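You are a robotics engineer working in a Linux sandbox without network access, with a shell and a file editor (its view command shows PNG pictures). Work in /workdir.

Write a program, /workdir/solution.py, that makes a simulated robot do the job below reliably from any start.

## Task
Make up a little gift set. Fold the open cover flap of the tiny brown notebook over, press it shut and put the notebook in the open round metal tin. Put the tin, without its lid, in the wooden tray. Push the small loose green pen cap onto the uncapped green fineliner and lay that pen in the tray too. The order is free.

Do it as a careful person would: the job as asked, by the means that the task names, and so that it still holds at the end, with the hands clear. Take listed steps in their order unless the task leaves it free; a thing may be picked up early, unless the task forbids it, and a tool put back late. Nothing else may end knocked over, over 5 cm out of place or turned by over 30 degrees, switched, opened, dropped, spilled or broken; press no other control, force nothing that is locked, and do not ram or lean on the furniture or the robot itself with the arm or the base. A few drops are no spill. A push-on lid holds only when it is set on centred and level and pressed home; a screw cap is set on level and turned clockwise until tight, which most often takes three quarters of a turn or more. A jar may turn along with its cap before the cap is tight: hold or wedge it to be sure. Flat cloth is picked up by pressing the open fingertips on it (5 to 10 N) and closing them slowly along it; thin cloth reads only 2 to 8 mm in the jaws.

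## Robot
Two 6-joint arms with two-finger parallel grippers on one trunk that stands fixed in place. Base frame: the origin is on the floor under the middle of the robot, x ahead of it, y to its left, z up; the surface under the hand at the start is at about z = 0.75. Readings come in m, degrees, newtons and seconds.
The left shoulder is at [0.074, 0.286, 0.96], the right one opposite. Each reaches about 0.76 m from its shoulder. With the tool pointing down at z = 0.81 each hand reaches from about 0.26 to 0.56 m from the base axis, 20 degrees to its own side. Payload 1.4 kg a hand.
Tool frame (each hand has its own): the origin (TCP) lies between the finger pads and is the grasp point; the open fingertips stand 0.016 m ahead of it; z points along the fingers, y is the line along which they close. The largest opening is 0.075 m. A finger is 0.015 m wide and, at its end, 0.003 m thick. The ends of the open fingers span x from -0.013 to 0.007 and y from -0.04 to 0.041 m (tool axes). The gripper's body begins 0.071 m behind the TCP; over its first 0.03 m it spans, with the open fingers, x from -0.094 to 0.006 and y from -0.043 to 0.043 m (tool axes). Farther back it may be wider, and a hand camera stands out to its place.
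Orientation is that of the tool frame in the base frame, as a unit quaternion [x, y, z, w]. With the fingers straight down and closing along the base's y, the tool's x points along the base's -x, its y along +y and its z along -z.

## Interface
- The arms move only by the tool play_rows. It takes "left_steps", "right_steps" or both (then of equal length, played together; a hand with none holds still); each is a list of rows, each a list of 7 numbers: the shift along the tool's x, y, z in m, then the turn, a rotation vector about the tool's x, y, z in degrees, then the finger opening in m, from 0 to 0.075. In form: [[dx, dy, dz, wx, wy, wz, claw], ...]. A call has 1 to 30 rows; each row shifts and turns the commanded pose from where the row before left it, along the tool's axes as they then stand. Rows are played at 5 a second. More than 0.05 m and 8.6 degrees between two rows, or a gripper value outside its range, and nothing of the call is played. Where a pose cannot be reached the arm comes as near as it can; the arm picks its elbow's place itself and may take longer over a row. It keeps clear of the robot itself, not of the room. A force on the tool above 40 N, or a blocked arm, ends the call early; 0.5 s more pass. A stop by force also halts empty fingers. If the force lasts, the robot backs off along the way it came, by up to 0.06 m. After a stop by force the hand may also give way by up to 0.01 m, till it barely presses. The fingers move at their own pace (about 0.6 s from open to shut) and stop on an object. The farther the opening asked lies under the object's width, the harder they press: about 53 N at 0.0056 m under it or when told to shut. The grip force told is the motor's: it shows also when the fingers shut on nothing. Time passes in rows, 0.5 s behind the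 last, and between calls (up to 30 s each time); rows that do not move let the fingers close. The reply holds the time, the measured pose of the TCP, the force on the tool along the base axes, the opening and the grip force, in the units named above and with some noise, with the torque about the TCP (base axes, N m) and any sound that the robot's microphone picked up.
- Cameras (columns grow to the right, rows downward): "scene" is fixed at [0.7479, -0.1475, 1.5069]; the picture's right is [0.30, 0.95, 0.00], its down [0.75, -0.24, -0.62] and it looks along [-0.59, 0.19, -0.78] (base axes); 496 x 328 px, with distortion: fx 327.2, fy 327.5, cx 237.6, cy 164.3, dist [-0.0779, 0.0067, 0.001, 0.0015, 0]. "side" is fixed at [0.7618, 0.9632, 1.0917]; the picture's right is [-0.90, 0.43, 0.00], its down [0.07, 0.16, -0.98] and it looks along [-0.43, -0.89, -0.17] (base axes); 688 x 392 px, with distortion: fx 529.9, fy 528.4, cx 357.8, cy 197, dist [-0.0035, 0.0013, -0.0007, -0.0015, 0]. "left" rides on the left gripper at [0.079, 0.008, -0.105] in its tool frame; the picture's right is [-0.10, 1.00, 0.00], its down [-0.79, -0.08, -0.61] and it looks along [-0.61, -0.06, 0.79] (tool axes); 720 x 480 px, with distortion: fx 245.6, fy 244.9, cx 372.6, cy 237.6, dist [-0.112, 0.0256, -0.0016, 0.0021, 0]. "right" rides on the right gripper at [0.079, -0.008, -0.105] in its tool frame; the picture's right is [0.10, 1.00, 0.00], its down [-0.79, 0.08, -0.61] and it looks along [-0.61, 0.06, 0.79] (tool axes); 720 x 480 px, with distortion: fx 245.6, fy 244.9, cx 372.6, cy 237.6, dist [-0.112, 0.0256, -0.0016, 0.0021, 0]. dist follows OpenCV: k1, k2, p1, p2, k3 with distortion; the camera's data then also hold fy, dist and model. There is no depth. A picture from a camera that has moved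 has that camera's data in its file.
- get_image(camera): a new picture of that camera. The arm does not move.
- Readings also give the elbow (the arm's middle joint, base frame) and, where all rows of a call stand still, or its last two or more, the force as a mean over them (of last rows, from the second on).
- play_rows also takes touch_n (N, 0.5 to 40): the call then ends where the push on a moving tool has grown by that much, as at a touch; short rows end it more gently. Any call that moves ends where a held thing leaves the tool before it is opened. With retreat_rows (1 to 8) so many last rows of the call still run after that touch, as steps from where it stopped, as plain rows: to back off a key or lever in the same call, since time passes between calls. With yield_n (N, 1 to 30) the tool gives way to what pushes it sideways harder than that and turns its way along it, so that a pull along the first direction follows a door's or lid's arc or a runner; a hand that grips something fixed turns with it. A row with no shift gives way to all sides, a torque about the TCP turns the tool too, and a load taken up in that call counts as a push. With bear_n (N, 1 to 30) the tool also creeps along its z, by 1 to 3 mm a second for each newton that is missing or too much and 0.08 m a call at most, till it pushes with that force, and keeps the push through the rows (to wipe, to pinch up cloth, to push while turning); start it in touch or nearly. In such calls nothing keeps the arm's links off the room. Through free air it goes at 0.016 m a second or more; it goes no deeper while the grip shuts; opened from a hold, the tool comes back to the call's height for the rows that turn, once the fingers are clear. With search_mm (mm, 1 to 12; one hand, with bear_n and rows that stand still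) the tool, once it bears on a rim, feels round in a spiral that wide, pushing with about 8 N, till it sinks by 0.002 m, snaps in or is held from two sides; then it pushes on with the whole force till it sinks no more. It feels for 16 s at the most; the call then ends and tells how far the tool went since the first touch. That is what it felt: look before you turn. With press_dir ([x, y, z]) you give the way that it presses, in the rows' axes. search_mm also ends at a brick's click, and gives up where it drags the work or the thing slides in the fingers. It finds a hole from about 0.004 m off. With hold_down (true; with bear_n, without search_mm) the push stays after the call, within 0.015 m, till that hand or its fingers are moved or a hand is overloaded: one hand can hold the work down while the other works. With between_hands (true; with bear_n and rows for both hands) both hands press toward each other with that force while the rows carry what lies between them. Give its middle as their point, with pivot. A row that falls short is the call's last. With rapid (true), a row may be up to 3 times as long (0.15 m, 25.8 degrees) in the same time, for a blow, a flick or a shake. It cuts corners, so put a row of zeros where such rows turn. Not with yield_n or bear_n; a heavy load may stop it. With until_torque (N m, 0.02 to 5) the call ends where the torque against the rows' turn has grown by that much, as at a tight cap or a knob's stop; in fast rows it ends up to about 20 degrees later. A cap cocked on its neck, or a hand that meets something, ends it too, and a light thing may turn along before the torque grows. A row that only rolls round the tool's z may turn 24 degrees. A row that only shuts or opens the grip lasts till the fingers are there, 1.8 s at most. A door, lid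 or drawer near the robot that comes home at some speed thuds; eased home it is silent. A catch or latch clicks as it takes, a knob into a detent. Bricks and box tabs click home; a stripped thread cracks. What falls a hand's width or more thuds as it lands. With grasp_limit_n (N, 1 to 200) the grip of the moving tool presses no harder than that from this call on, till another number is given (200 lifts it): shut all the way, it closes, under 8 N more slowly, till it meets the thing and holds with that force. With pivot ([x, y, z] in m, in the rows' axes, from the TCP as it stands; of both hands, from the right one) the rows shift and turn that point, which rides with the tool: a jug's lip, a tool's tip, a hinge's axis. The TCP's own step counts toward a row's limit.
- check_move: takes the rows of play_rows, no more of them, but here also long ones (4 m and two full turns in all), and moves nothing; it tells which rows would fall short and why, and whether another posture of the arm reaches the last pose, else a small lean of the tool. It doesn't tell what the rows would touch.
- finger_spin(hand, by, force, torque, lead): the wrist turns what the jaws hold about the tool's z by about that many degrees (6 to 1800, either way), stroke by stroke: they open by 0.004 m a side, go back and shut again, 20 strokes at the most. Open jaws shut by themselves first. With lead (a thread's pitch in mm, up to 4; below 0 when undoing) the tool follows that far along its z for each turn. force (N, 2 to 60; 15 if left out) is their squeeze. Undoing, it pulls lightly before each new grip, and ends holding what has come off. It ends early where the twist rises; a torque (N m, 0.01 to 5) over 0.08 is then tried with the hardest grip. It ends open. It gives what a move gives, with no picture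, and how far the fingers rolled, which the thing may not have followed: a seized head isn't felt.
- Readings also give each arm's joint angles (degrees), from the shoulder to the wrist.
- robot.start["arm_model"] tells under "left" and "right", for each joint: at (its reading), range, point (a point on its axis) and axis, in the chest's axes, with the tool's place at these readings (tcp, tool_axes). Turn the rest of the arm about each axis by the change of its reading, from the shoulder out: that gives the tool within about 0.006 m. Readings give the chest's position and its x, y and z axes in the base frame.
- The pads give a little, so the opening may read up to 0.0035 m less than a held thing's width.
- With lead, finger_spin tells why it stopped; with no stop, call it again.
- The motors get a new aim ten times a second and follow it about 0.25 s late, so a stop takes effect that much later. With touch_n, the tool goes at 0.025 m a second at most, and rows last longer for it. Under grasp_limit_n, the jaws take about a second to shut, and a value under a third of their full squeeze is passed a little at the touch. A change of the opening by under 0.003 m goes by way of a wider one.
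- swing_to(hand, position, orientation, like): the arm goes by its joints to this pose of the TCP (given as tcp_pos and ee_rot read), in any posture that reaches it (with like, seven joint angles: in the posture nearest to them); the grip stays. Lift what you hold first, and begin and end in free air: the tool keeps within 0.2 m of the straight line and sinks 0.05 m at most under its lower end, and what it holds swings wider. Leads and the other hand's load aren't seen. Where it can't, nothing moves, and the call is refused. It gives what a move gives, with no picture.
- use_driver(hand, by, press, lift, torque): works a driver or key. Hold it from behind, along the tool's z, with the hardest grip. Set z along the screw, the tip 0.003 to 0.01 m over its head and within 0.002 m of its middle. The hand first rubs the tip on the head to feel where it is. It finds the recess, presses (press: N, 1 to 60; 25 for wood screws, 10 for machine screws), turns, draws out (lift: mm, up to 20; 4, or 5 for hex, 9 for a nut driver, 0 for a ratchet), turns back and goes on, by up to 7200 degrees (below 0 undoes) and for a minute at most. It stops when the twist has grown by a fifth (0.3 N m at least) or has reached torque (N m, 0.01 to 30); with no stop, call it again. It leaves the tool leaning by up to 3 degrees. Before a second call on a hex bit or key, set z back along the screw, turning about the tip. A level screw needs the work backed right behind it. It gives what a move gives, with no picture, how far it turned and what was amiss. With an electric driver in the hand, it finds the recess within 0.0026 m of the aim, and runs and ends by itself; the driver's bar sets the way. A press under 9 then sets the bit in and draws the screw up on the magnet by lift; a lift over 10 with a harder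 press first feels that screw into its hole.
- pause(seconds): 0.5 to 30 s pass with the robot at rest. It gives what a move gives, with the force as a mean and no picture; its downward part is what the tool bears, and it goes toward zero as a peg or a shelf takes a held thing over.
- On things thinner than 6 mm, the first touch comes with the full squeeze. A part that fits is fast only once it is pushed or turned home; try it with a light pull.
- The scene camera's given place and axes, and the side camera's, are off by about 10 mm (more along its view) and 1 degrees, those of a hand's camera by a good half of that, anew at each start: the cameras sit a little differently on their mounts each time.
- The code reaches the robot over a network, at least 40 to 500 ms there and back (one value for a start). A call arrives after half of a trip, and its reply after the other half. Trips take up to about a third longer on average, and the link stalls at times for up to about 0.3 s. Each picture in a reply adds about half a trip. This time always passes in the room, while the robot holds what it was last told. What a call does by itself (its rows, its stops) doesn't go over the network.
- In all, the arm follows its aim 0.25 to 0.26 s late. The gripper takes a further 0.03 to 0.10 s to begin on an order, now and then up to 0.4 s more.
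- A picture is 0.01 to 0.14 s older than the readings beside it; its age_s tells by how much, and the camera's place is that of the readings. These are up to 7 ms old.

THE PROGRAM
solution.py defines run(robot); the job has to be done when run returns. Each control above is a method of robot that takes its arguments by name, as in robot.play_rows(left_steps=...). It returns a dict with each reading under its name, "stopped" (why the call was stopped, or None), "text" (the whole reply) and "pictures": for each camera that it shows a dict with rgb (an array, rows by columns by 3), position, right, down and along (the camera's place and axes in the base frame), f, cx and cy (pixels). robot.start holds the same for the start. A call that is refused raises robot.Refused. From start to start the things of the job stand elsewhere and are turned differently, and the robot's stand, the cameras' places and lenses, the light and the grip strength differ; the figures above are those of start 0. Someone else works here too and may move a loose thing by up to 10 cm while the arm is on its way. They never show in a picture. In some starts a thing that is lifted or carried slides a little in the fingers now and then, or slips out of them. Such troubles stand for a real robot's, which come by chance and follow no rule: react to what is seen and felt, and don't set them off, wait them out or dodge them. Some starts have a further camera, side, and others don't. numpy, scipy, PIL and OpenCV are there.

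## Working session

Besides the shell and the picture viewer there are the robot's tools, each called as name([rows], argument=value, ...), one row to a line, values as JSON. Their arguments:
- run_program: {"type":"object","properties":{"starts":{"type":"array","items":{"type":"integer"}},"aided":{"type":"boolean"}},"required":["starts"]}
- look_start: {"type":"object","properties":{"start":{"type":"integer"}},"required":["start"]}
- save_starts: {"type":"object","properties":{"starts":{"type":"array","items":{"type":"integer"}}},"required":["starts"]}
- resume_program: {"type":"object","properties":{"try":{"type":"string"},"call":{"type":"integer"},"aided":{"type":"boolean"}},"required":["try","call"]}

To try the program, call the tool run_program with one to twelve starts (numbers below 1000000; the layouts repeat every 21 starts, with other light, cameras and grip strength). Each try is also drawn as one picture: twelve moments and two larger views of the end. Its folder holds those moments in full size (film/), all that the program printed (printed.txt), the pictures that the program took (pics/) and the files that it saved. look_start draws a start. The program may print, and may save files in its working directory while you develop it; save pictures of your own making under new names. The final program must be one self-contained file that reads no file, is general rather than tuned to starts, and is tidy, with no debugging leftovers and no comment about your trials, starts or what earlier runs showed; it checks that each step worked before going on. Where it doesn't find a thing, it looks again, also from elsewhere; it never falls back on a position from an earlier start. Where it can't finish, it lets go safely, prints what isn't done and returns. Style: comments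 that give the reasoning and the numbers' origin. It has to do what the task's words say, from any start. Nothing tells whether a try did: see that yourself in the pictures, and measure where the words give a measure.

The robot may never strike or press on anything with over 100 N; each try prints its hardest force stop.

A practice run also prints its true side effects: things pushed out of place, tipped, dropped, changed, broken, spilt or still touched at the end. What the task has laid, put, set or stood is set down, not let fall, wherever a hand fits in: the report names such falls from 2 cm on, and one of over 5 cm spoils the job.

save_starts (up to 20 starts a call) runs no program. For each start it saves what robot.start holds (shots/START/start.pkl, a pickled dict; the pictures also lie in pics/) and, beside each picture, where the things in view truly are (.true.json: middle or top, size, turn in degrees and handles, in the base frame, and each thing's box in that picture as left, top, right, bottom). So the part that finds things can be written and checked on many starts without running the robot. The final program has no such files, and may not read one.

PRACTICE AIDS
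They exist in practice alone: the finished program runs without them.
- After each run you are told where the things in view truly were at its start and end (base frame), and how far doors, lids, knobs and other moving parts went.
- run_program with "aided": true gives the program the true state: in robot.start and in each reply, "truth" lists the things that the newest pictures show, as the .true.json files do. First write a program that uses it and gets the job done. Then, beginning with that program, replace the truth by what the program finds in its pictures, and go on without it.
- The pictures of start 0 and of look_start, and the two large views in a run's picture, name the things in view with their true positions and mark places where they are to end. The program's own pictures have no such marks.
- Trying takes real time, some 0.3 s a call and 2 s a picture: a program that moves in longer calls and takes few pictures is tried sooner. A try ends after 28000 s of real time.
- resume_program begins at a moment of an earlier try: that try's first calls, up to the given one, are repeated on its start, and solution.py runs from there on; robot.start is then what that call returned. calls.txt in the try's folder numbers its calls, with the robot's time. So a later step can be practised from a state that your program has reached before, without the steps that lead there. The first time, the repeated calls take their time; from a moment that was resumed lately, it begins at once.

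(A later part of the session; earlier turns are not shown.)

View /workdir/v/a.png

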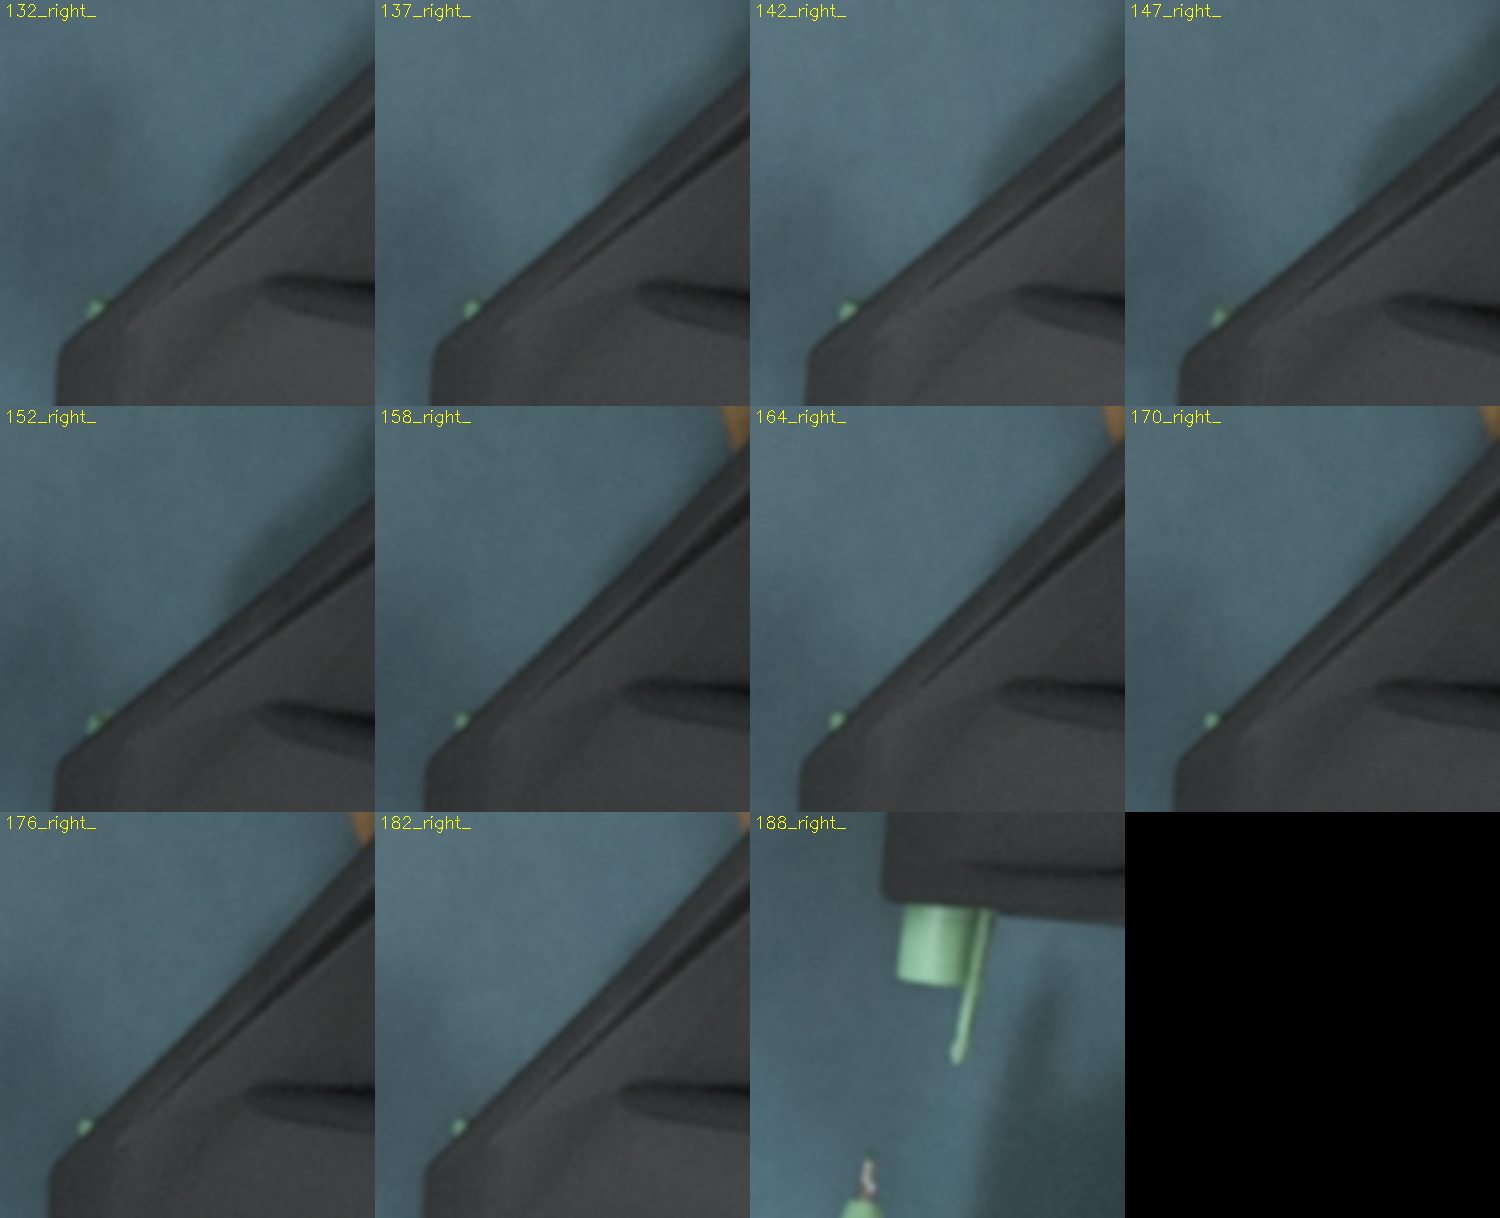

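```bash
cd /workdir && ls && wc -l src/*.py tools/* && cat src/a_core.py
```

```text
pics
runs
shots
solution.py
src
start0
tools
v
  203 src/a_core.py
  177 src/a_vision.py
  130 src/b_afind.py
  125 src/b_calib.py
  191 src/c_arm.py
   77 src/dev.py
   18 src/e1.py
   18 src/e2.py
    8 src/e3.py
   21 src/e4.py
   22 src/e5.py
   15 src/e6.py
   47 src/e7.py
   21 src/e8.py
   87 src/lib0.py
    2 tools/b.sh
   48 tools/fit1.py
   33 tools/fit2.py
    8 tools/fv.py
   25 tools/geo.py
    4 tools/lg.sh
    9 tools/mont.py
   30 tools/off.py
   18 tools/pv.py
   13 tools/recal.py
   36 tools/sfm.py
   11 tools/summ.py
    7 tools/vw.py
 1404 total
import cv2
import numpy as np
from scipy.optimize import least_squares
from scipy.signal import fftconvolve
from scipy.spatial.transform import Rotation

TABLE = 0.75        # the desk top, from the task sheet; the calibration is anchored to it
OPEN = 0.075        # largest opening of the jaws
TIP = 0.016         # the fingertips stand this far ahead of the TCP
UP = np.array([0.0, 0.0, 1.0])
JOINTS = [0, 1, 3, 4, 5, 6]     # the third of the seven readings is a joint that does not move


class Trouble(Exception):
    """A step did not work; the text says what was seen or felt."""


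# ---------------------------------------------------------------- geometry

def unit(v):
    v = np.asarray(v, float)
    return v / np.maximum(np.linalg.norm(v, axis=-1, keepdims=True), 1e-12)


def turn(rotvec):
    return Rotation.from_rotvec(rotvec).as_matrix()


def rotvec(R):
    return Rotation.from_matrix(R).as_rotvec()


def pose(p=(0, 0, 0), R=np.eye(3)):
    T = np.eye(4)
    T[:3, :3], T[:3, 3] = R, p
    return T


def inverse(T):
    return pose(-T[:3, :3].T @ T[:3, 3], T[:3, :3].T)


def apply(T, points):
    return np.asarray(points, float) @ T[:3, :3].T + T[:3, 3]


def difference(A, B):
    """The shift and the turn that take pose B to pose A."""
    return np.r_[A[:3, 3] - B[:3, 3], rotvec(A[:3, :3] @ B[:3, :3].T)]


def shifted(T, by):
    return pose(T[:3, 3] + by, T[:3, :3])


def at_height(T, z):
    return shifted(T, UP * (z - T[2, 3]))


def heading(v):
    return np.arctan2(v[1], v[0])


def level(yaw):
    return np.array([np.cos(yaw), np.sin(yaw), 0.0])


def pointing_down(yaw, pitch=0.0, roll=0.0):
    """Tool axes with the fingers down and the camera looking toward yaw.
    Pitch swings the fingertips away from the camera's side, roll swings them to the left."""
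    return turn(UP * yaw) @ turn([roll, 0, 0]) @ turn([0, -pitch, 0]) @ np.diag([-1.0, 1.0, -1.0])


# ---------------------------------------------------------------- arm model

class Chain:
    """The arm as its motors read it. Poses are those of the point between the fingertips."""

    def __init__(self, model, chest):
        self.zero = np.radians(model["at"])[JOINTS]
        self.limits = np.radians(model["range"])[JOINTS]
        self.points = np.array(model["point"])[JOINTS] + chest
        self.axes = unit(np.array(model["axis"])[JOINTS])
        axes = Rotation.from_matrix(np.transpose(model["tool_axes"])).as_matrix()
        self.tool = pose(model["tcp"] + chest, axes) @ pose(UP * TIP)

    def forward(self, q):
        """The tool's pose, and a point on and the direction of each joint's axis."""
        T, points, axes = np.eye(4), [], []
        for point, axis, angle in zip(self.points, self.axes, q - self.zero):
            points.append(T[:3, :3] @ point + T[:3, 3])
            axes.append(T[:3, :3] @ axis)
            R = cv2.Rodrigues(axis * angle)[0]
            T = T @ pose(point - R @ point, R)
        return T @ self.tool, np.array(points), np.array(axes)

    def solve(self, goal, q):
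        """Joint angles for a pose (damped Newton steps from q), and how far they fall short."""
        for _ in range(40):
            T, points, axes = self.forward(q)
            # A radian counts as 0.2 m, the length of the hand.
            error = np.r_[goal[:3, 3] - T[:3, 3], 0.2 * rotvec(goal[:3, :3] @ T[:3, :3].T)]
            if np.linalg.norm(error) < 2e-5:
                break
            J = np.vstack([np.cross(axes, T[:3, 3] - points).T, 0.2 * axes.T])
            step = np.linalg.solve(J.T @ J + 1e-4 * np.eye(6), J.T @ error)
            q = np.clip(q + step * min(1.0, 0.5 / np.abs(step).max()), *self.limits.T)
        return q, np.linalg.norm(error)


class Errors:
    """How an arm and its camera differ from their readings. The numbers are multiples of a
    spread round an expected value, so that zero is the best guess before any picture."""

    COUNT = 20

    def __init__(self, x=np.zeros(COUNT)):
        self.offsets = 0.04 * x[:6]                         # rad; the sheet tells of 2 to 6 degrees
        self.base = 0.007 * x[6:9]                          # m
        self.mount_shift = 0.008 * x[9:12]                  # m, in the tool's axes
        self.mount_turn = turn(0.008 * x[12:15])
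        # Shoulder, elbow and two wrist joints sag with the lever of the hand's weight (rad per m).
        self.sag = np.array([0.015, 0.0, 0.1, 0.16]) + np.array([0.01, 0.02, 0.04, 0.04]) * x[15:19]
        # No weight loads the first joint, so it trails its motor by its play, either way.
        self.play = 0.002 + 0.0005 * x[19]

    def correction(self, frames, swing):
        """The rigid move that takes a pose as read to the true one."""
        T, points, axes = frames
        weight_at = 0.7 * points[5] + 0.3 * T[:3, 3]
        angles = self.offsets.copy()
        angles[0] -= self.play * swing
        angles[1:5] += self.sag * np.sum(np.cross(weight_at - points[1:5], -UP) * axes[1:5], axis=1)
        G = pose(self.base)
        for point, axis, angle in zip(points, axes, angles):
            R = cv2.Rodrigues(axis * angle)[0]
            G = G @ pose(point - R @ point, R)
        return G

    def mounted(self, nominal):
        """The camera's true pose on the tool."""
        return pose(nominal[:3, 3] + self.mount_shift, self.mount_turn @ nominal[:3, :3])


# ---------------------------------------------------------------- pictures

class View:
    """One picture. That of a hand's camera also keeps the arm's readings."""

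    def __init__(self, picture, arm=None):
        self.rgb = picture["rgb"]
        self.matrix = np.array([[picture["f"], 0, picture["cx"]],
                                [0, picture.get("fy", picture["f"]), picture["cy"]], [0, 0, 1]])
        self.dist = np.array(picture.get("dist", np.zeros(5)), float)
        axes = np.transpose([picture["right"], picture["down"], picture["along"]])
        self.read = pose(picture["position"], Rotation.from_matrix(axes).as_matrix())
        self.camera, self.side = self.read, None
        self.values = self.colours = None
        if arm:
            self.side, self.width, self.swing = arm.side, arm.width, arm.swing
            self.frames = arm.chain.forward(arm.q)
            self.mount = inverse(arm.read) @ self.read
            self.correct(arm.errors, self.mount if arm.mount is None else arm.mount)

    def correct(self, errors, mount):
        self.tool = errors.correction(self.frames, self.swing) @ self.read @ inverse(mount)
        self.camera = self.tool @ errors.mounted(mount)

    def pixels_of_local(self, points):
        xy = points[..., :2] / np.maximum(points[..., 2:], 1e-3)
        x, y = np.moveaxis(np.clip(xy, -4, 4), -1, 0)
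        k1, k2, p1, p2, k3 = self.dist
        r2 = x * x + y * y
        gain = 1 + r2 * (k1 + r2 * (k2 + r2 * k3))
        bent = np.stack([x * gain + 2 * p1 * x * y + p2 * (r2 + 2 * x * x),
                         y * gain + 2 * p2 * x * y + p1 * (r2 + 2 * y * y)], axis=-1)
        return bent * np.diag(self.matrix)[:2] + self.matrix[:2, 2]

    def pixels(self, points):
        return self.pixels_of_local(apply(inverse(self.camera), points))

    def local_rays(self, pixels):
        flat = cv2.undistortPointsIter(np.reshape(pixels, (-1, 1, 2)).astype(float), self.matrix,
                                       self.dist, None, None, (3, 50, 1e-6)).reshape(-1, 2)
        return unit(np.c_[flat, np.ones(len(flat))])

    def rays(self, pixels):
        return self.local_rays(pixels) @ self.camera[:3, :3].T

    def on_plane(self, pixels, z):
        rays = self.rays(pixels)
        reach = (z - self.camera[2, 3]) / np.minimum(rays[:, 2:], -1e-3)
        return self.camera[:3, 3] + rays * reach


def sample(image, pixels):
    """The image's values at these (column, row) places, zero outside it."""
    grid = np.clip(pixels, -9, 9000).astype(np.float32)
    if grid.ndim == 2:
        return cv2.remap(image, grid[None], None, cv2.INTER_LINEAR)[0]
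    return cv2.remap(image, grid, None, cv2.INTER_LINEAR)
```

```bash
cd /workdir && cat src/a_vision.py
```

```text
# ---------------------------------------------------------------- the things
# Sizes are in m, measured on close pictures. Each shape is a list of convex lumps of points.

def box(x, y, z, corner=0.0):
    """Corner points of a block with these ranges; its upright edges may be chamfered."""
    flat = [(x[i] + (corner - 2 * corner * i) * k, y[j] + (corner - 2 * corner * j) * (1 - k))
            for i in (0, 1) for j in (0, 1) for k in ((0, 1) if corner else (0,))]
    return np.array([(*point, height) for point in flat for height in z])


def lathe(*profile):
    """Points of a round body along x, from (x, radius) pairs."""
    angles = np.linspace(0, 2 * np.pi, 20, endpoint=False)
    return np.array([(x, r * np.cos(a), r * np.sin(a)) for x, r in profile for a in angles])


# Pen and cap share a frame: its origin is the pen's shoulder, where the cap's mouth comes to sit,
# and x runs toward the nib and the cap's closed end. The cap's clip lies toward z.
PEN_RADIUS, BARREL, NIB = 0.0046, 0.118, 0.023
CAP_RADIUS, CAP_LENGTH, CLIP_OVERHANG = 0.0050, 0.0260, 0.0105
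PEN = [lathe((-BARREL, 0.0037), (-BARREL + 0.003, PEN_RADIUS), (0, PEN_RADIUS)),
       lathe((-0.002, 0.0037), (0.0125, 0.0034), (0.0164, 0.0020))]       # the green parts only
CAP = [lathe((0, CAP_RADIUS), (CAP_LENGTH, CAP_RADIUS)),
       box((-CLIP_OVERHANG, CAP_LENGTH), (-0.0017, 0.0017), (0.0052, 0.0064))]


def capped_shape(gap):
    """The pen with its cap this far short of home."""
    return PEN + [lump + [gap, 0, 0] for lump in CAP]


# The notebook's frame lies on the desk under its middle; x runs along the spine, y away from it.
BOOK_HALF, BOOK_TOP, COVER_WIDTH = 0.024, 0.0068, 0.0345
HINGE = np.array([0, -0.016, 0.004])


def book_shape(angle):
    """The notebook with its cover open by this angle."""
    length, width = (-BOOK_HALF, BOOK_HALF), (HINGE[1], HINGE[1] + COVER_WIDTH)
    cover = box(length, width, (BOOK_TOP - 0.001, BOOK_TOP), 0.0015)
    return [box(length, width, (0, 0.001), 0.0015), box((-0.0218, 0.0218), (-0.015, 0.015), (0, 0.0055), 0.001),
            (cover - HINGE) @ turn([angle, 0, 0]).T + HINGE]


TIN_RADIUS, TIN_HEIGHT = 0.0385, 0.027      # to the middle of its rolled rim
TRAY_HALF = np.array([0.100, 0.055])
TRAY_HEIGHT, TRAY_WALL, TRAY_FLOOR = 0.018, 0.006, 0.004
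TRAY = [np.vstack([box(*np.outer(TRAY_HALF - inset, (-1, 1)), (0.003 - inset, TRAY_HEIGHT - 0.003 + inset), 0.001)
                   for inset in (0.0003, 0.0027)])]       # its edges are rounded


# ---------------------------------------------------------------- outlines

class Colours:
    """Sorts pixels by colour. Their values are scaled so that the blue mat reads MAT, which takes
    out the light's and the camera's cast and leaves white paper neutral."""

    MAT = np.array([0.68, 1.0, 1.18], np.float32)

    def __init__(self, values):
        red, green, blue = np.moveaxis(values + 0.03, -1, 0)    # the offset calms the grain in the dark
        self.mat = (blue > 1.22 * red) & (blue > 0.98 * green)
        self.green = green > 1.08 * np.maximum(red, blue) + 0.025           # the pen: 0.71, 1, 0.79
        self.wood = (red > 1.1 * green) & (blue < 0.78 * green)             # the tray: 1.36, 1, 0.55
        self.brown = (red > 1.35 * green + 0.02) & (blue < 0.9 * green)     # the cover: 1.9, 1, 0.5
        self.white = (red > 1.2) & (red > 0.85 * green) & (blue > 0.8 * green)
        self.dark = (np.maximum(red, blue) < 0.62) & ~(self.mat | self.green | self.wood | self.brown)
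        self.notebook = self.brown | self.white


def balanced(view):
    """The picture scaled to the mat, and its colours."""
    if view.colours is None:
        rgb = view.rgb.astype(np.float32)
        some = rgb[::4, ::4].reshape(-1, 3)
        blueness = (some[:, 2] + 10) / (some[:, 0] + 10)
        mat = np.median(some[blueness >= min(1.25, np.percentile(blueness, 95))], axis=0)
        view.values = rgb * Colours.MAT / np.maximum(mat, 1)
        view.colours = Colours(cv2.GaussianBlur(view.values, (0, 0), 0.9))
    return view.values, view.colours


def blobs(view, colour, smallest=25):
    """The pixels (column, row) of each connected patch of a colour."""
    mask = getattr(balanced(view)[1], colour).astype(np.uint8)
    mask = cv2.morphologyEx(mask, cv2.MORPH_OPEN, np.ones((3, 3)))
    mask = cv2.morphologyEx(mask, cv2.MORPH_CLOSE, np.ones((5, 5) if colour == "notebook" else (3, 3)))
    labels, stats = cv2.connectedComponentsWithStats(mask)[1:3]
    return [np.argwhere(labels[top:top + height, left:left + width] == label)[:, ::-1] + [left, top]
            for label, (left, top, width, height, area) in enumerate(stats) if label and area >= smallest]


class Outline:
    """The edge of a patch as rays from the camera."""

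    def __init__(self, view, patch, colour):
        values, colours = balanced(view)
        self.view, self.patch = view, patch
        # The black grippers may hide part of any thing; the tray is also hidden by what lies in it.
        self.hidden = ~(colours.mat | colours.wood) if colour == "wood" else colours.dark
        corner = patch.min(axis=0) - 8
        mask = np.zeros((np.ptp(patch, axis=0) + 17)[::-1], np.uint8)
        mask[patch[:, 1] - corner[1], patch[:, 0] - corner[0]] = 1
        edge = np.vstack(cv2.findContours(mask, cv2.RETR_EXTERNAL, cv2.CHAIN_APPROX_NONE)[0])[:, 0]
        edge = edge[::1 + len(edge) // 240]
        slope = np.gradient(cv2.GaussianBlur(mask.astype(np.float32), (0, 0), 1.5))
        outward = -unit(np.stack([slope[k][edge[:, 1], edge[:, 0]] for k in (1, 0)], axis=1))
        # The true edge lies where the colour is half-way between those inside and outside.
        steps = np.linspace(-2, 3, 11)
        profile = sample(values, (edge + corner)[:, None] + steps[:, None] * outward[:, None])
        change = profile[:, :1] - profile[:, -1:]
        share = np.sum((profile - profile[:, -1:]) * change, axis=2) / (np.sum(change ** 2, axis=2) + 1e-6)
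        self.pixels = edge + corner + outward * (steps[0] - 0.25 + 0.5 * np.clip(share, 0, 1).sum(axis=1))[:, None]
        # Where the picture's border or something in front ends the patch, the thing may go on behind it.
        self.free = sample((~self.hidden).astype(np.float32), self.pixels + 3.5 * outward) > 0.5
        self.origin, self.rays = view.camera[:3, 3], view.rays(self.pixels)
        middle = unit(self.rays.mean(axis=0))
        across = unit(np.cross(middle, view.camera[:3, 0]))
        self.axes = np.array([across, np.cross(middle, across), middle])

    def misses(self, lumps):
        """How many pixels each ray passes outside the lumps' silhouette (below zero: inside)."""
        outside = np.full(len(self.rays), np.inf)
        for lump in lumps:
            points = lump - self.origin
            local = points @ self.axes.T
            flat = local[:, :2] / np.maximum(local[:, 2:], 1e-3)
            hull = points[cv2.convexHull(flat.astype(np.float32), returnPoints=False)[:, 0]]
            normals = unit(np.cross(np.roll(hull, -1, axis=0), hull))
            outside = np.minimum(outside, (self.rays @ normals.T).max(axis=1))
        return self.view.matrix[0, 0] * np.where(self.free, outside, np.maximum(outside, 0))

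    def agreement(self, lumps):
        """The overlap of patch and silhouette (0 to 1), and the share of the silhouette that is in sight."""
        drawn, area = silhouette(self.view, lumps)
        shown = drawn & ~self.hidden
        common = shown[self.patch[:, 1], self.patch[:, 0]].sum()
        return common / (shown.sum() + len(self.patch) - common), shown.sum() / max(1, area)


def silhouette(view, lumps):
    """The pixels that the lumps cover, and their number with those beyond the picture's border."""
    drawn = np.zeros(np.add(view.rgb.shape[:2], 400), np.uint8)
    for lump in lumps:
        corners = cv2.convexHull((16 * (view.pixels(lump) + 200)).astype(np.int32))
        cv2.fillConvexPoly(drawn, corners, 1, shift=4)
    return drawn[200:-200, 200:-200] > 0, drawn.sum()


def fit(shape, guess, outlines, spread, angle=0.0, angle_spread=0.0, steps=25):
    """Move a shape from a guess till its silhouette meets the outlines. spread tells how far off
    the guess may be: three shifts along the frame's axes, three turns about the thing's own.
    A shape that is a function has an angle, too. Returns the pose, the angle and the mean miss."""
    scale = np.r_[spread, angle_spread]
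    loose = scale > 0

    def state(x):
        change = np.zeros(7)
        change[loose] = x * scale[loose]
        return pose(guess[:3, 3] + change[:3], guess[:3, :3] @ turn(change[3:6])), angle + change[6]

    def misses(x):
        return np.concatenate([outline.misses(placed(shape, *state(x))) for outline in outlines])

    def residuals(x):
        pixels = misses(x)
        # Misses of more than a pixel count ever less: a shadow or a neighbour may have bitten in.
        return np.r_[np.sign(pixels) * np.sqrt(np.log1p(pixels ** 2) + 0.1 * np.abs(pixels) ** 1.5), x]

    best = least_squares(residuals, np.zeros(loose.sum()), max_nfev=steps, ftol=1e-3, diff_step=1e-4).x
    return (*state(best), np.minimum(np.abs(misses(best)), 4).mean())


def placed(shape, T, angle=0.0):
    return [apply(T, lump) for lump in (shape(angle) if callable(shape) else shape)]
```

```bash
cd /workdir && cat src/b_afind.py src/b_calib.py
```

```text
# ---------------------------------------------------------------- finding things

class Kind:
    """What a thing looks like: its colour, its shape, and how high its frame lies over the desk.
    For a shape that can open, also how far it is expected to be open, and by how much that may vary."""

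    def __init__(self, name, colour, shape, rest, angle=0.0, leeway=0.0):
        self.name, self.colour, self.shape, self.rest = name, colour, shape, rest
        self.angle, self.leeway = angle, leeway
        points = np.vstack(placed(shape, np.eye(4), angle))
        self.middle, self.size = (points.min(axis=0) + points.max(axis=0)) / 2, np.ptp(points, axis=0)


BARE_PEN = Kind("pen", "green", PEN, PEN_RADIUS)
LOOSE_CAP = Kind("cap", "green", CAP, CAP_RADIUS)
CAPPED_PEN = Kind("capped pen", "green", capped_shape, CAP_RADIUS, 0.0, 0.003)
OPEN_BOOK = Kind("open notebook", "notebook", book_shape, 0.0, np.radians(130), 0.3)
SHUT_BOOK = Kind("shut notebook", "brown", book_shape, 0.0, 0.0, 0.05)
WOODEN_TRAY = Kind("tray", "wood", TRAY, 0.0)
TIN = Kind("tin", None, [lathe((TIN_HEIGHT, TIN_RADIUS))[:, ::-1]], 0.0)


class Sighting:
    """A thing as one picture shows it. The score (0 to 1) tells how well its shape fits."""

    def __init__(self, kind, view, T, score, in_sight, angle=0.0, outline=None):
        self.kind, self.view, self.pose, self.angle, self.outline = kind, view, T, angle, outline
        self.score, self.in_sight = score, in_sight

    @property
    def middle(self):
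        return apply(self.pose, self.kind.middle)

    @property
    def distance(self):
        return np.linalg.norm(self.middle - self.view.camera[:3, 3])


def within_reach(point):
    return 0.1 < point[0] < 0.8 and abs(point[1]) < 0.55


def sightings(view, kind, support=TABLE, doubt=0.002):
    """Whatever in the picture has this kind's colour and shape and lies at this height, best
    first. doubt (m) is how far the camera's height may be off."""
    if kind is TIN:
        return tin_sightings(view, support, doubt)
    found, height = [], support + kind.rest
    for patch in blobs(view, kind.colour):
        flat = view.on_plane(patch[::1 + len(patch) // 300], height + kind.middle[2])
        centre, sides, slant = cv2.minAreaRect(flat[:, :2].astype(np.float32))
        if not (within_reach(centre) and 0.55 < max(sides) / kind.size[:2].max() < 1.7):
            continue
        yaw = np.radians(slant + 90 * (sides[1] > sides[0]))
        yaws = [yaw, yaw + np.pi] if kind.colour == "green" else [yaw]
        if kind is OPEN_BOOK:       # the white page lies across the spine from the brown cover
            white = view.colours.white[patch[:, 1], patch[:, 0]][::1 + len(patch) // 300]
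            if not 0.05 < white.mean() < 0.9:
                continue
            yaws = [heading(flat[white].mean(axis=0) - flat[~white].mean(axis=0)) - np.pi / 2]
        outline, tries = Outline(view, patch, kind.colour), []
        roll = 0.7 if kind in (LOOSE_CAP, CAPPED_PEN) else 0.0      # the clip may lie to either side
        for yaw in yaws:
            R = turn(UP * yaw)
            guess = pose([*(centre - (R @ kind.middle)[:2]), height], R)
            tries.append(fit(kind.shape, guess, [outline], [0.02, 0.02, doubt / 3, roll, 0, 0.3],
                             kind.angle, kind.leeway))
        T, angle, _ = min(tries, key=lambda one: one[2])
        score, in_sight = outline.agreement(placed(kind.shape, T, angle))
        if score > 0.75 and in_sight > 0.6 and abs(T[2, 3] - height) < 0.004 + 2 * doubt:
            found.append(Sighting(kind, view, T, score, in_sight, angle, outline))
    return sorted(found, key=lambda seen: -seen.score)


def track(view, kind, guess, spread):
    """A thing that is about where it is expected, though fingers may cut it in two; else None."""
    expected = silhouette(view, placed(kind.shape, guess, kind.angle))[0]
    expected = cv2.dilate(expected.astype(np.uint8), np.ones((21, 21)))
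    patches = [patch for patch in blobs(view, kind.colour, 12) if expected[patch[:, 1], patch[:, 0]].mean() > 0.3]
    if not patches:
        return None
    outline = Outline(view, np.vstack(patches), kind.colour)
    T, angle, _ = fit(kind.shape, guess, [outline], spread, kind.angle, kind.leeway)
    score, in_sight = outline.agreement(placed(kind.shape, T, angle))
    DEV_fit(view, kind, T, angle, outline, score, in_sight)
    return Sighting(kind, view, T, score, in_sight, angle, outline) if score > 0.7 else None


def tin_sightings(view, support, doubt):
    """The tin mirrors what is round it and has no steady colour, but its opening is always a disc
    less blue than the mat and less red than the tray. So look for a circle in that tint."""
    values, colours = balanced(view)
    tint = cv2.GaussianBlur(np.log((values[..., 2] + 0.03) / (values[..., 0] + 0.03)), (0, 0), 0.8)
    height, cell = support + TIN_HEIGHT, 0.002
    grid = np.stack(np.meshgrid(np.arange(0.06, 0.8, cell), np.arange(-0.55, 0.55, cell), [height]), axis=-1)[:, :, 0]
    down, right = np.gradient(cv2.GaussianBlur(sample(tint, view.pixels(grid)), (0, 0), 0.8))
    edges = (right + 1j * down) ** 2 / (right ** 2 + down ** 2 + 0.04 ** 2)     # squared: either sign counts
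    offsets = cell * (np.arange(-24, 25) + 1j * np.arange(-24, 25)[:, None])
    ring = np.exp(-0.5 * ((np.abs(offsets) - TIN_RADIUS) / cell) ** 2)
    votes = fftconvolve(edges, ring / ring.sum() * np.exp(-2j * np.angle(offsets)), "same").real
    spokes = np.array([level(angle) for angle in np.linspace(0, 2 * np.pi, 72, endpoint=False)])
    radii, found = TIN_RADIUS + np.linspace(-0.008, 0.008, 33), []
    for _ in range(3):
        peak = np.unravel_index(votes.argmax(), votes.shape)
        if votes[peak] < 0.25:
            break
        centre = grid[peak]
        votes[np.linalg.norm(grid - centre, axis=2) < 0.02] = 0
        pixels = view.pixels(centre + radii[:, None] * spokes[:, None])
        change = np.abs(np.gradient(sample(tint, pixels), axis=1))
        inside = np.all((pixels > 1) & (pixels < np.subtract(tint.shape[::-1], 2)), axis=(1, 2))
        weight = np.maximum(change - 0.6 * change.max(axis=1, keepdims=True), 0) + 1e-9
        rim = (centre + (weight @ radii / weight.sum(axis=1))[:, None] * spokes)[inside]
        if len(rim) < 30:
            continue
        rim = view.pixels(rim)

        def misses(c):
            return np.linalg.norm(view.on_plane(rim, c[2]) - c, axis=1) - TIN_RADIUS

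        pixel = np.linalg.norm(centre - view.camera[:3, 3]) / view.matrix[0, 0]     # its width at the tin
        centre = least_squares(lambda c: np.r_[misses(c) / (0.5 * pixel), 3 * (c[2] - height) / doubt], centre,
                               loss="cauchy", x_scale=0.001).x
        on_rim = np.abs(misses(centre)) < 0.0004 + 0.5 * pixel
        floor = Colours(sample(values, view.pixels(centre + 0.8 * TIN_RADIUS * spokes[inside])))
        if on_rim.sum() > 36 and abs(centre[2] - height) < 0.004 + 2 * doubt and (floor.mat | floor.green).mean() < 0.2:
            found.append(Sighting(TIN, view, pose(centre - UP * TIN_HEIGHT), on_rim.mean(), inside.mean()))
    return sorted(found, key=lambda seen: -seen.score)


# ---------------------------------------------------------------- calibration

# Where the gripper itself stands in a hand's picture (pixels), with room for the mount's error.
GRIPPER_IN_VIEW = np.array([[270, 190], [470, 190], [580, 330], [540, 480], [190, 480], [140, 330]])


def features(view):
    """SIFT points as rays in the camera's axes: once from the picture as it is, and once from the
    picture laid flat on the desk, where things look alike from very different sides."""
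    grey = cv2.cvtColor(view.rgb, cv2.COLOR_RGB2GRAY)
    mask = cv2.fillPoly(np.full(grey.shape, 255, np.uint8), [GRIPPER_IN_VIEW], 0)
    x, y = np.meshgrid(np.arange(0.05, 1.0, 0.0012), np.arange(-0.7, 0.6, 0.0012))
    source = view.pixels(np.stack([x, y, np.full_like(x, TABLE + 0.005)], axis=-1)).astype(np.float32)
    flat_mask = cv2.erode(sample(mask, source), np.ones((15, 15))) // 255
    sift = cv2.SIFT_create(1200, contrastThreshold=0.015, enable_precise_upscale=True)
    sets = []
    for image, allowed in ((grey, mask), (sample(grey, source), flat_mask)):
        points, descriptors = sift.detectAndCompute(image, allowed)
        if len(points) < 10:
            sets.append(None)
            continue
        pixels = np.array([point.pt for point in points])
        sets.append((view.local_rays(pixels if image is grey else sample(source, pixels)),
                     unit(descriptors).astype(np.float32)))
    return sets


def shared_rays(first, second):
    """Pairs of rays to the same points in two pictures that agree on one camera move."""
    pairs = [np.zeros((0, 2, 3))]
    for a, b in zip(first, second):
        if a and b:
            distance = 2 - 2 * a[1] @ b[1].T
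            rows = np.arange(len(distance))
            best, runner_up = np.argpartition(distance, 1, axis=1)[:, :2].T
            clear = distance[rows, best] < 0.7 ** 2 * distance[rows, runner_up]     # Lowe's ratio
            keep = clear & (distance.argmin(axis=0)[best] == rows)
            pairs.append(np.stack([a[0][keep], b[0][best[keep]]], axis=1))
    pairs = np.concatenate(pairs)
    if len(pairs) < 12:
        return pairs[:0]
    flat = pairs[:, :, :2] / pairs[:, :, 2:]
    agree = cv2.findEssentialMat(flat[:, 0].copy(), flat[:, 1].copy(), np.eye(3), cv2.RANSAC, 0.999, 0.006)[1]
    return pairs[:0] if agree is None or agree.sum() < 10 else pairs[agree.ravel() > 0]


def fingertips(views):
    """Pixels of the two open fingertips: the peaks of the black shapes that stay in every picture."""
    still = np.median([view.rgb.max(axis=2) for view in views], axis=0).astype(np.float32)
    column, row = np.round(views[0].matrix[:2, 2]).astype(int)
    tips = []
    for left in (column - 125, column - 5):
        part = still[row - 75:row + 20, left:left + 120]
        # Eight times enlarged, the half-way grey gives the outline to a fraction of a pixel.
        large = cv2.resize(part, None, fx=8, fy=8, interpolation=cv2.INTER_CUBIC)
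        dark = large < (np.percentile(part, 2) + np.median(part)) / 2
        labels, stats = cv2.connectedComponentsWithStats(dark.astype(np.uint8))[1:3]
        rows, columns = np.nonzero(labels == 1 + stats[1:, cv2.CC_STAT_AREA].argmax())
        peak = np.array([columns[rows < rows.min() + 12].mean(), rows.min()])
        tips.append((peak - 3.5) / 8 + [left, row - 75])
    return np.array(tips)


def calibrate(arms, views):
    """Find each arm's errors: rays to the same point must meet, rays to the things must meet at
    their known heights, and the fingertips must stand in the pictures where the sheet's measures
    of the tool put them."""
    found = [features(view) for view in views]
    links = [(i, j, shared_rays(found[i], found[j])) for i in range(len(views)) for j in range(i)]
    first = np.concatenate([[i] * len(pairs) for i, _, pairs in links]).astype(int)
    second = np.concatenate([[j] * len(pairs) for _, j, pairs in links]).astype(int)
    rays = np.concatenate([pairs for _, _, pairs in links])
    own = [[view for view in views if view.side == arm.side] for arm in arms]
    tips = [fingertips(some) for some in own]
    # The corner of each fingertip nearest the camera, half-way through its 3 mm.
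    corners = np.array([[0.007, -OPEN / 2 - 0.0015, 0], [0.007, OPEN / 2 + 0.0015, 0]])
    for arm, some in zip(arms, own):
        mean = np.mean([view.mount for view in some], axis=0)
        arm.mount = pose(mean[:3, 3], Rotation.from_matrix(mean[:3, :3]).as_matrix())
    count, marks = 2 * Errors.COUNT, []

    def misses(x):
        """By what angle each pair of rays misses, and each ray its thing; by how many pixels each fingertip."""
        tip_misses = []
        for arm, some, seen, values in zip(arms, own, tips, x[:count].reshape(2, -1)):
            arm.errors = Errors(values)
            for view in some:
                view.correct(arm.errors, arm.mount)
            tip_misses.append(some[0].pixels(apply(some[0].tool, corners)) - seen)
        cameras = np.array([view.camera for view in views])
        a = np.einsum("nij,nj->ni", cameras[first, :3, :3], rays[:, 0])
        b = np.einsum("nij,nj->ni", cameras[second, :3, :3], rays[:, 1])
        base = cameras[second, :3, 3] - cameras[first, :3, 3]
        across_a, across_b = np.cross(base, a), np.cross(base, b)
        scale = np.sqrt(np.sum(across_a ** 2 + across_b ** 2, axis=1))
        places = x[count:].reshape(-1, 2)
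        mark_misses = [unit(apply(inverse(view.camera), [*places[thing], height])) - ray
                       for view, ray, thing, height in marks]
        return np.sum(across_a * b, axis=1) / scale, np.ravel(mark_misses), np.ravel(tip_misses)

    def residuals(x, tolerance):
        pairs, things, pixels = misses(x)
        # Cauchy's loss: wrong pairs, and things that were moved meanwhile, count for little.
        pairs, things = [np.sign(miss) * np.sqrt(np.log1p((miss / tolerance) ** 2)) for miss in (pairs, things)]
        return np.r_[pairs, 3 * things, 4 * pixels, 2 * x[:count]]

    def improved(x, tolerances):
        for tolerance in tolerances:    # rad; 0.002 is half a pixel
            x = least_squares(residuals, x, args=(tolerance,), x_scale="jac", max_nfev=10, ftol=1e-4).x
        misses(x)
        return x

    x = improved(np.zeros(count), (0.03, 0.006))
    for kind in (BARE_PEN, LOOSE_CAP, OPEN_BOOK, WOODEN_TRAY, TIN):
        seen = [one for view in views for one in sightings(view, kind, doubt=0.02)[:1] if one.in_sight > 0.85]
        if len(seen) > 2:
            marks += [(one.view, unit(apply(inverse(one.view.camera), one.middle)), (len(x) - count) // 2,
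                       TABLE + kind.rest + kind.middle[2]) for one in seen]
            x = np.r_[x, np.median([one.middle[:2] for one in seen], axis=0)]
    x = improved(x, (0.015, 0.005, 0.002))
    pairs, things, pixels = misses(x)
    DEV_calib(arms, x, pairs, pixels, things)
    return np.count_nonzero(np.abs(pairs) < 0.003)
```

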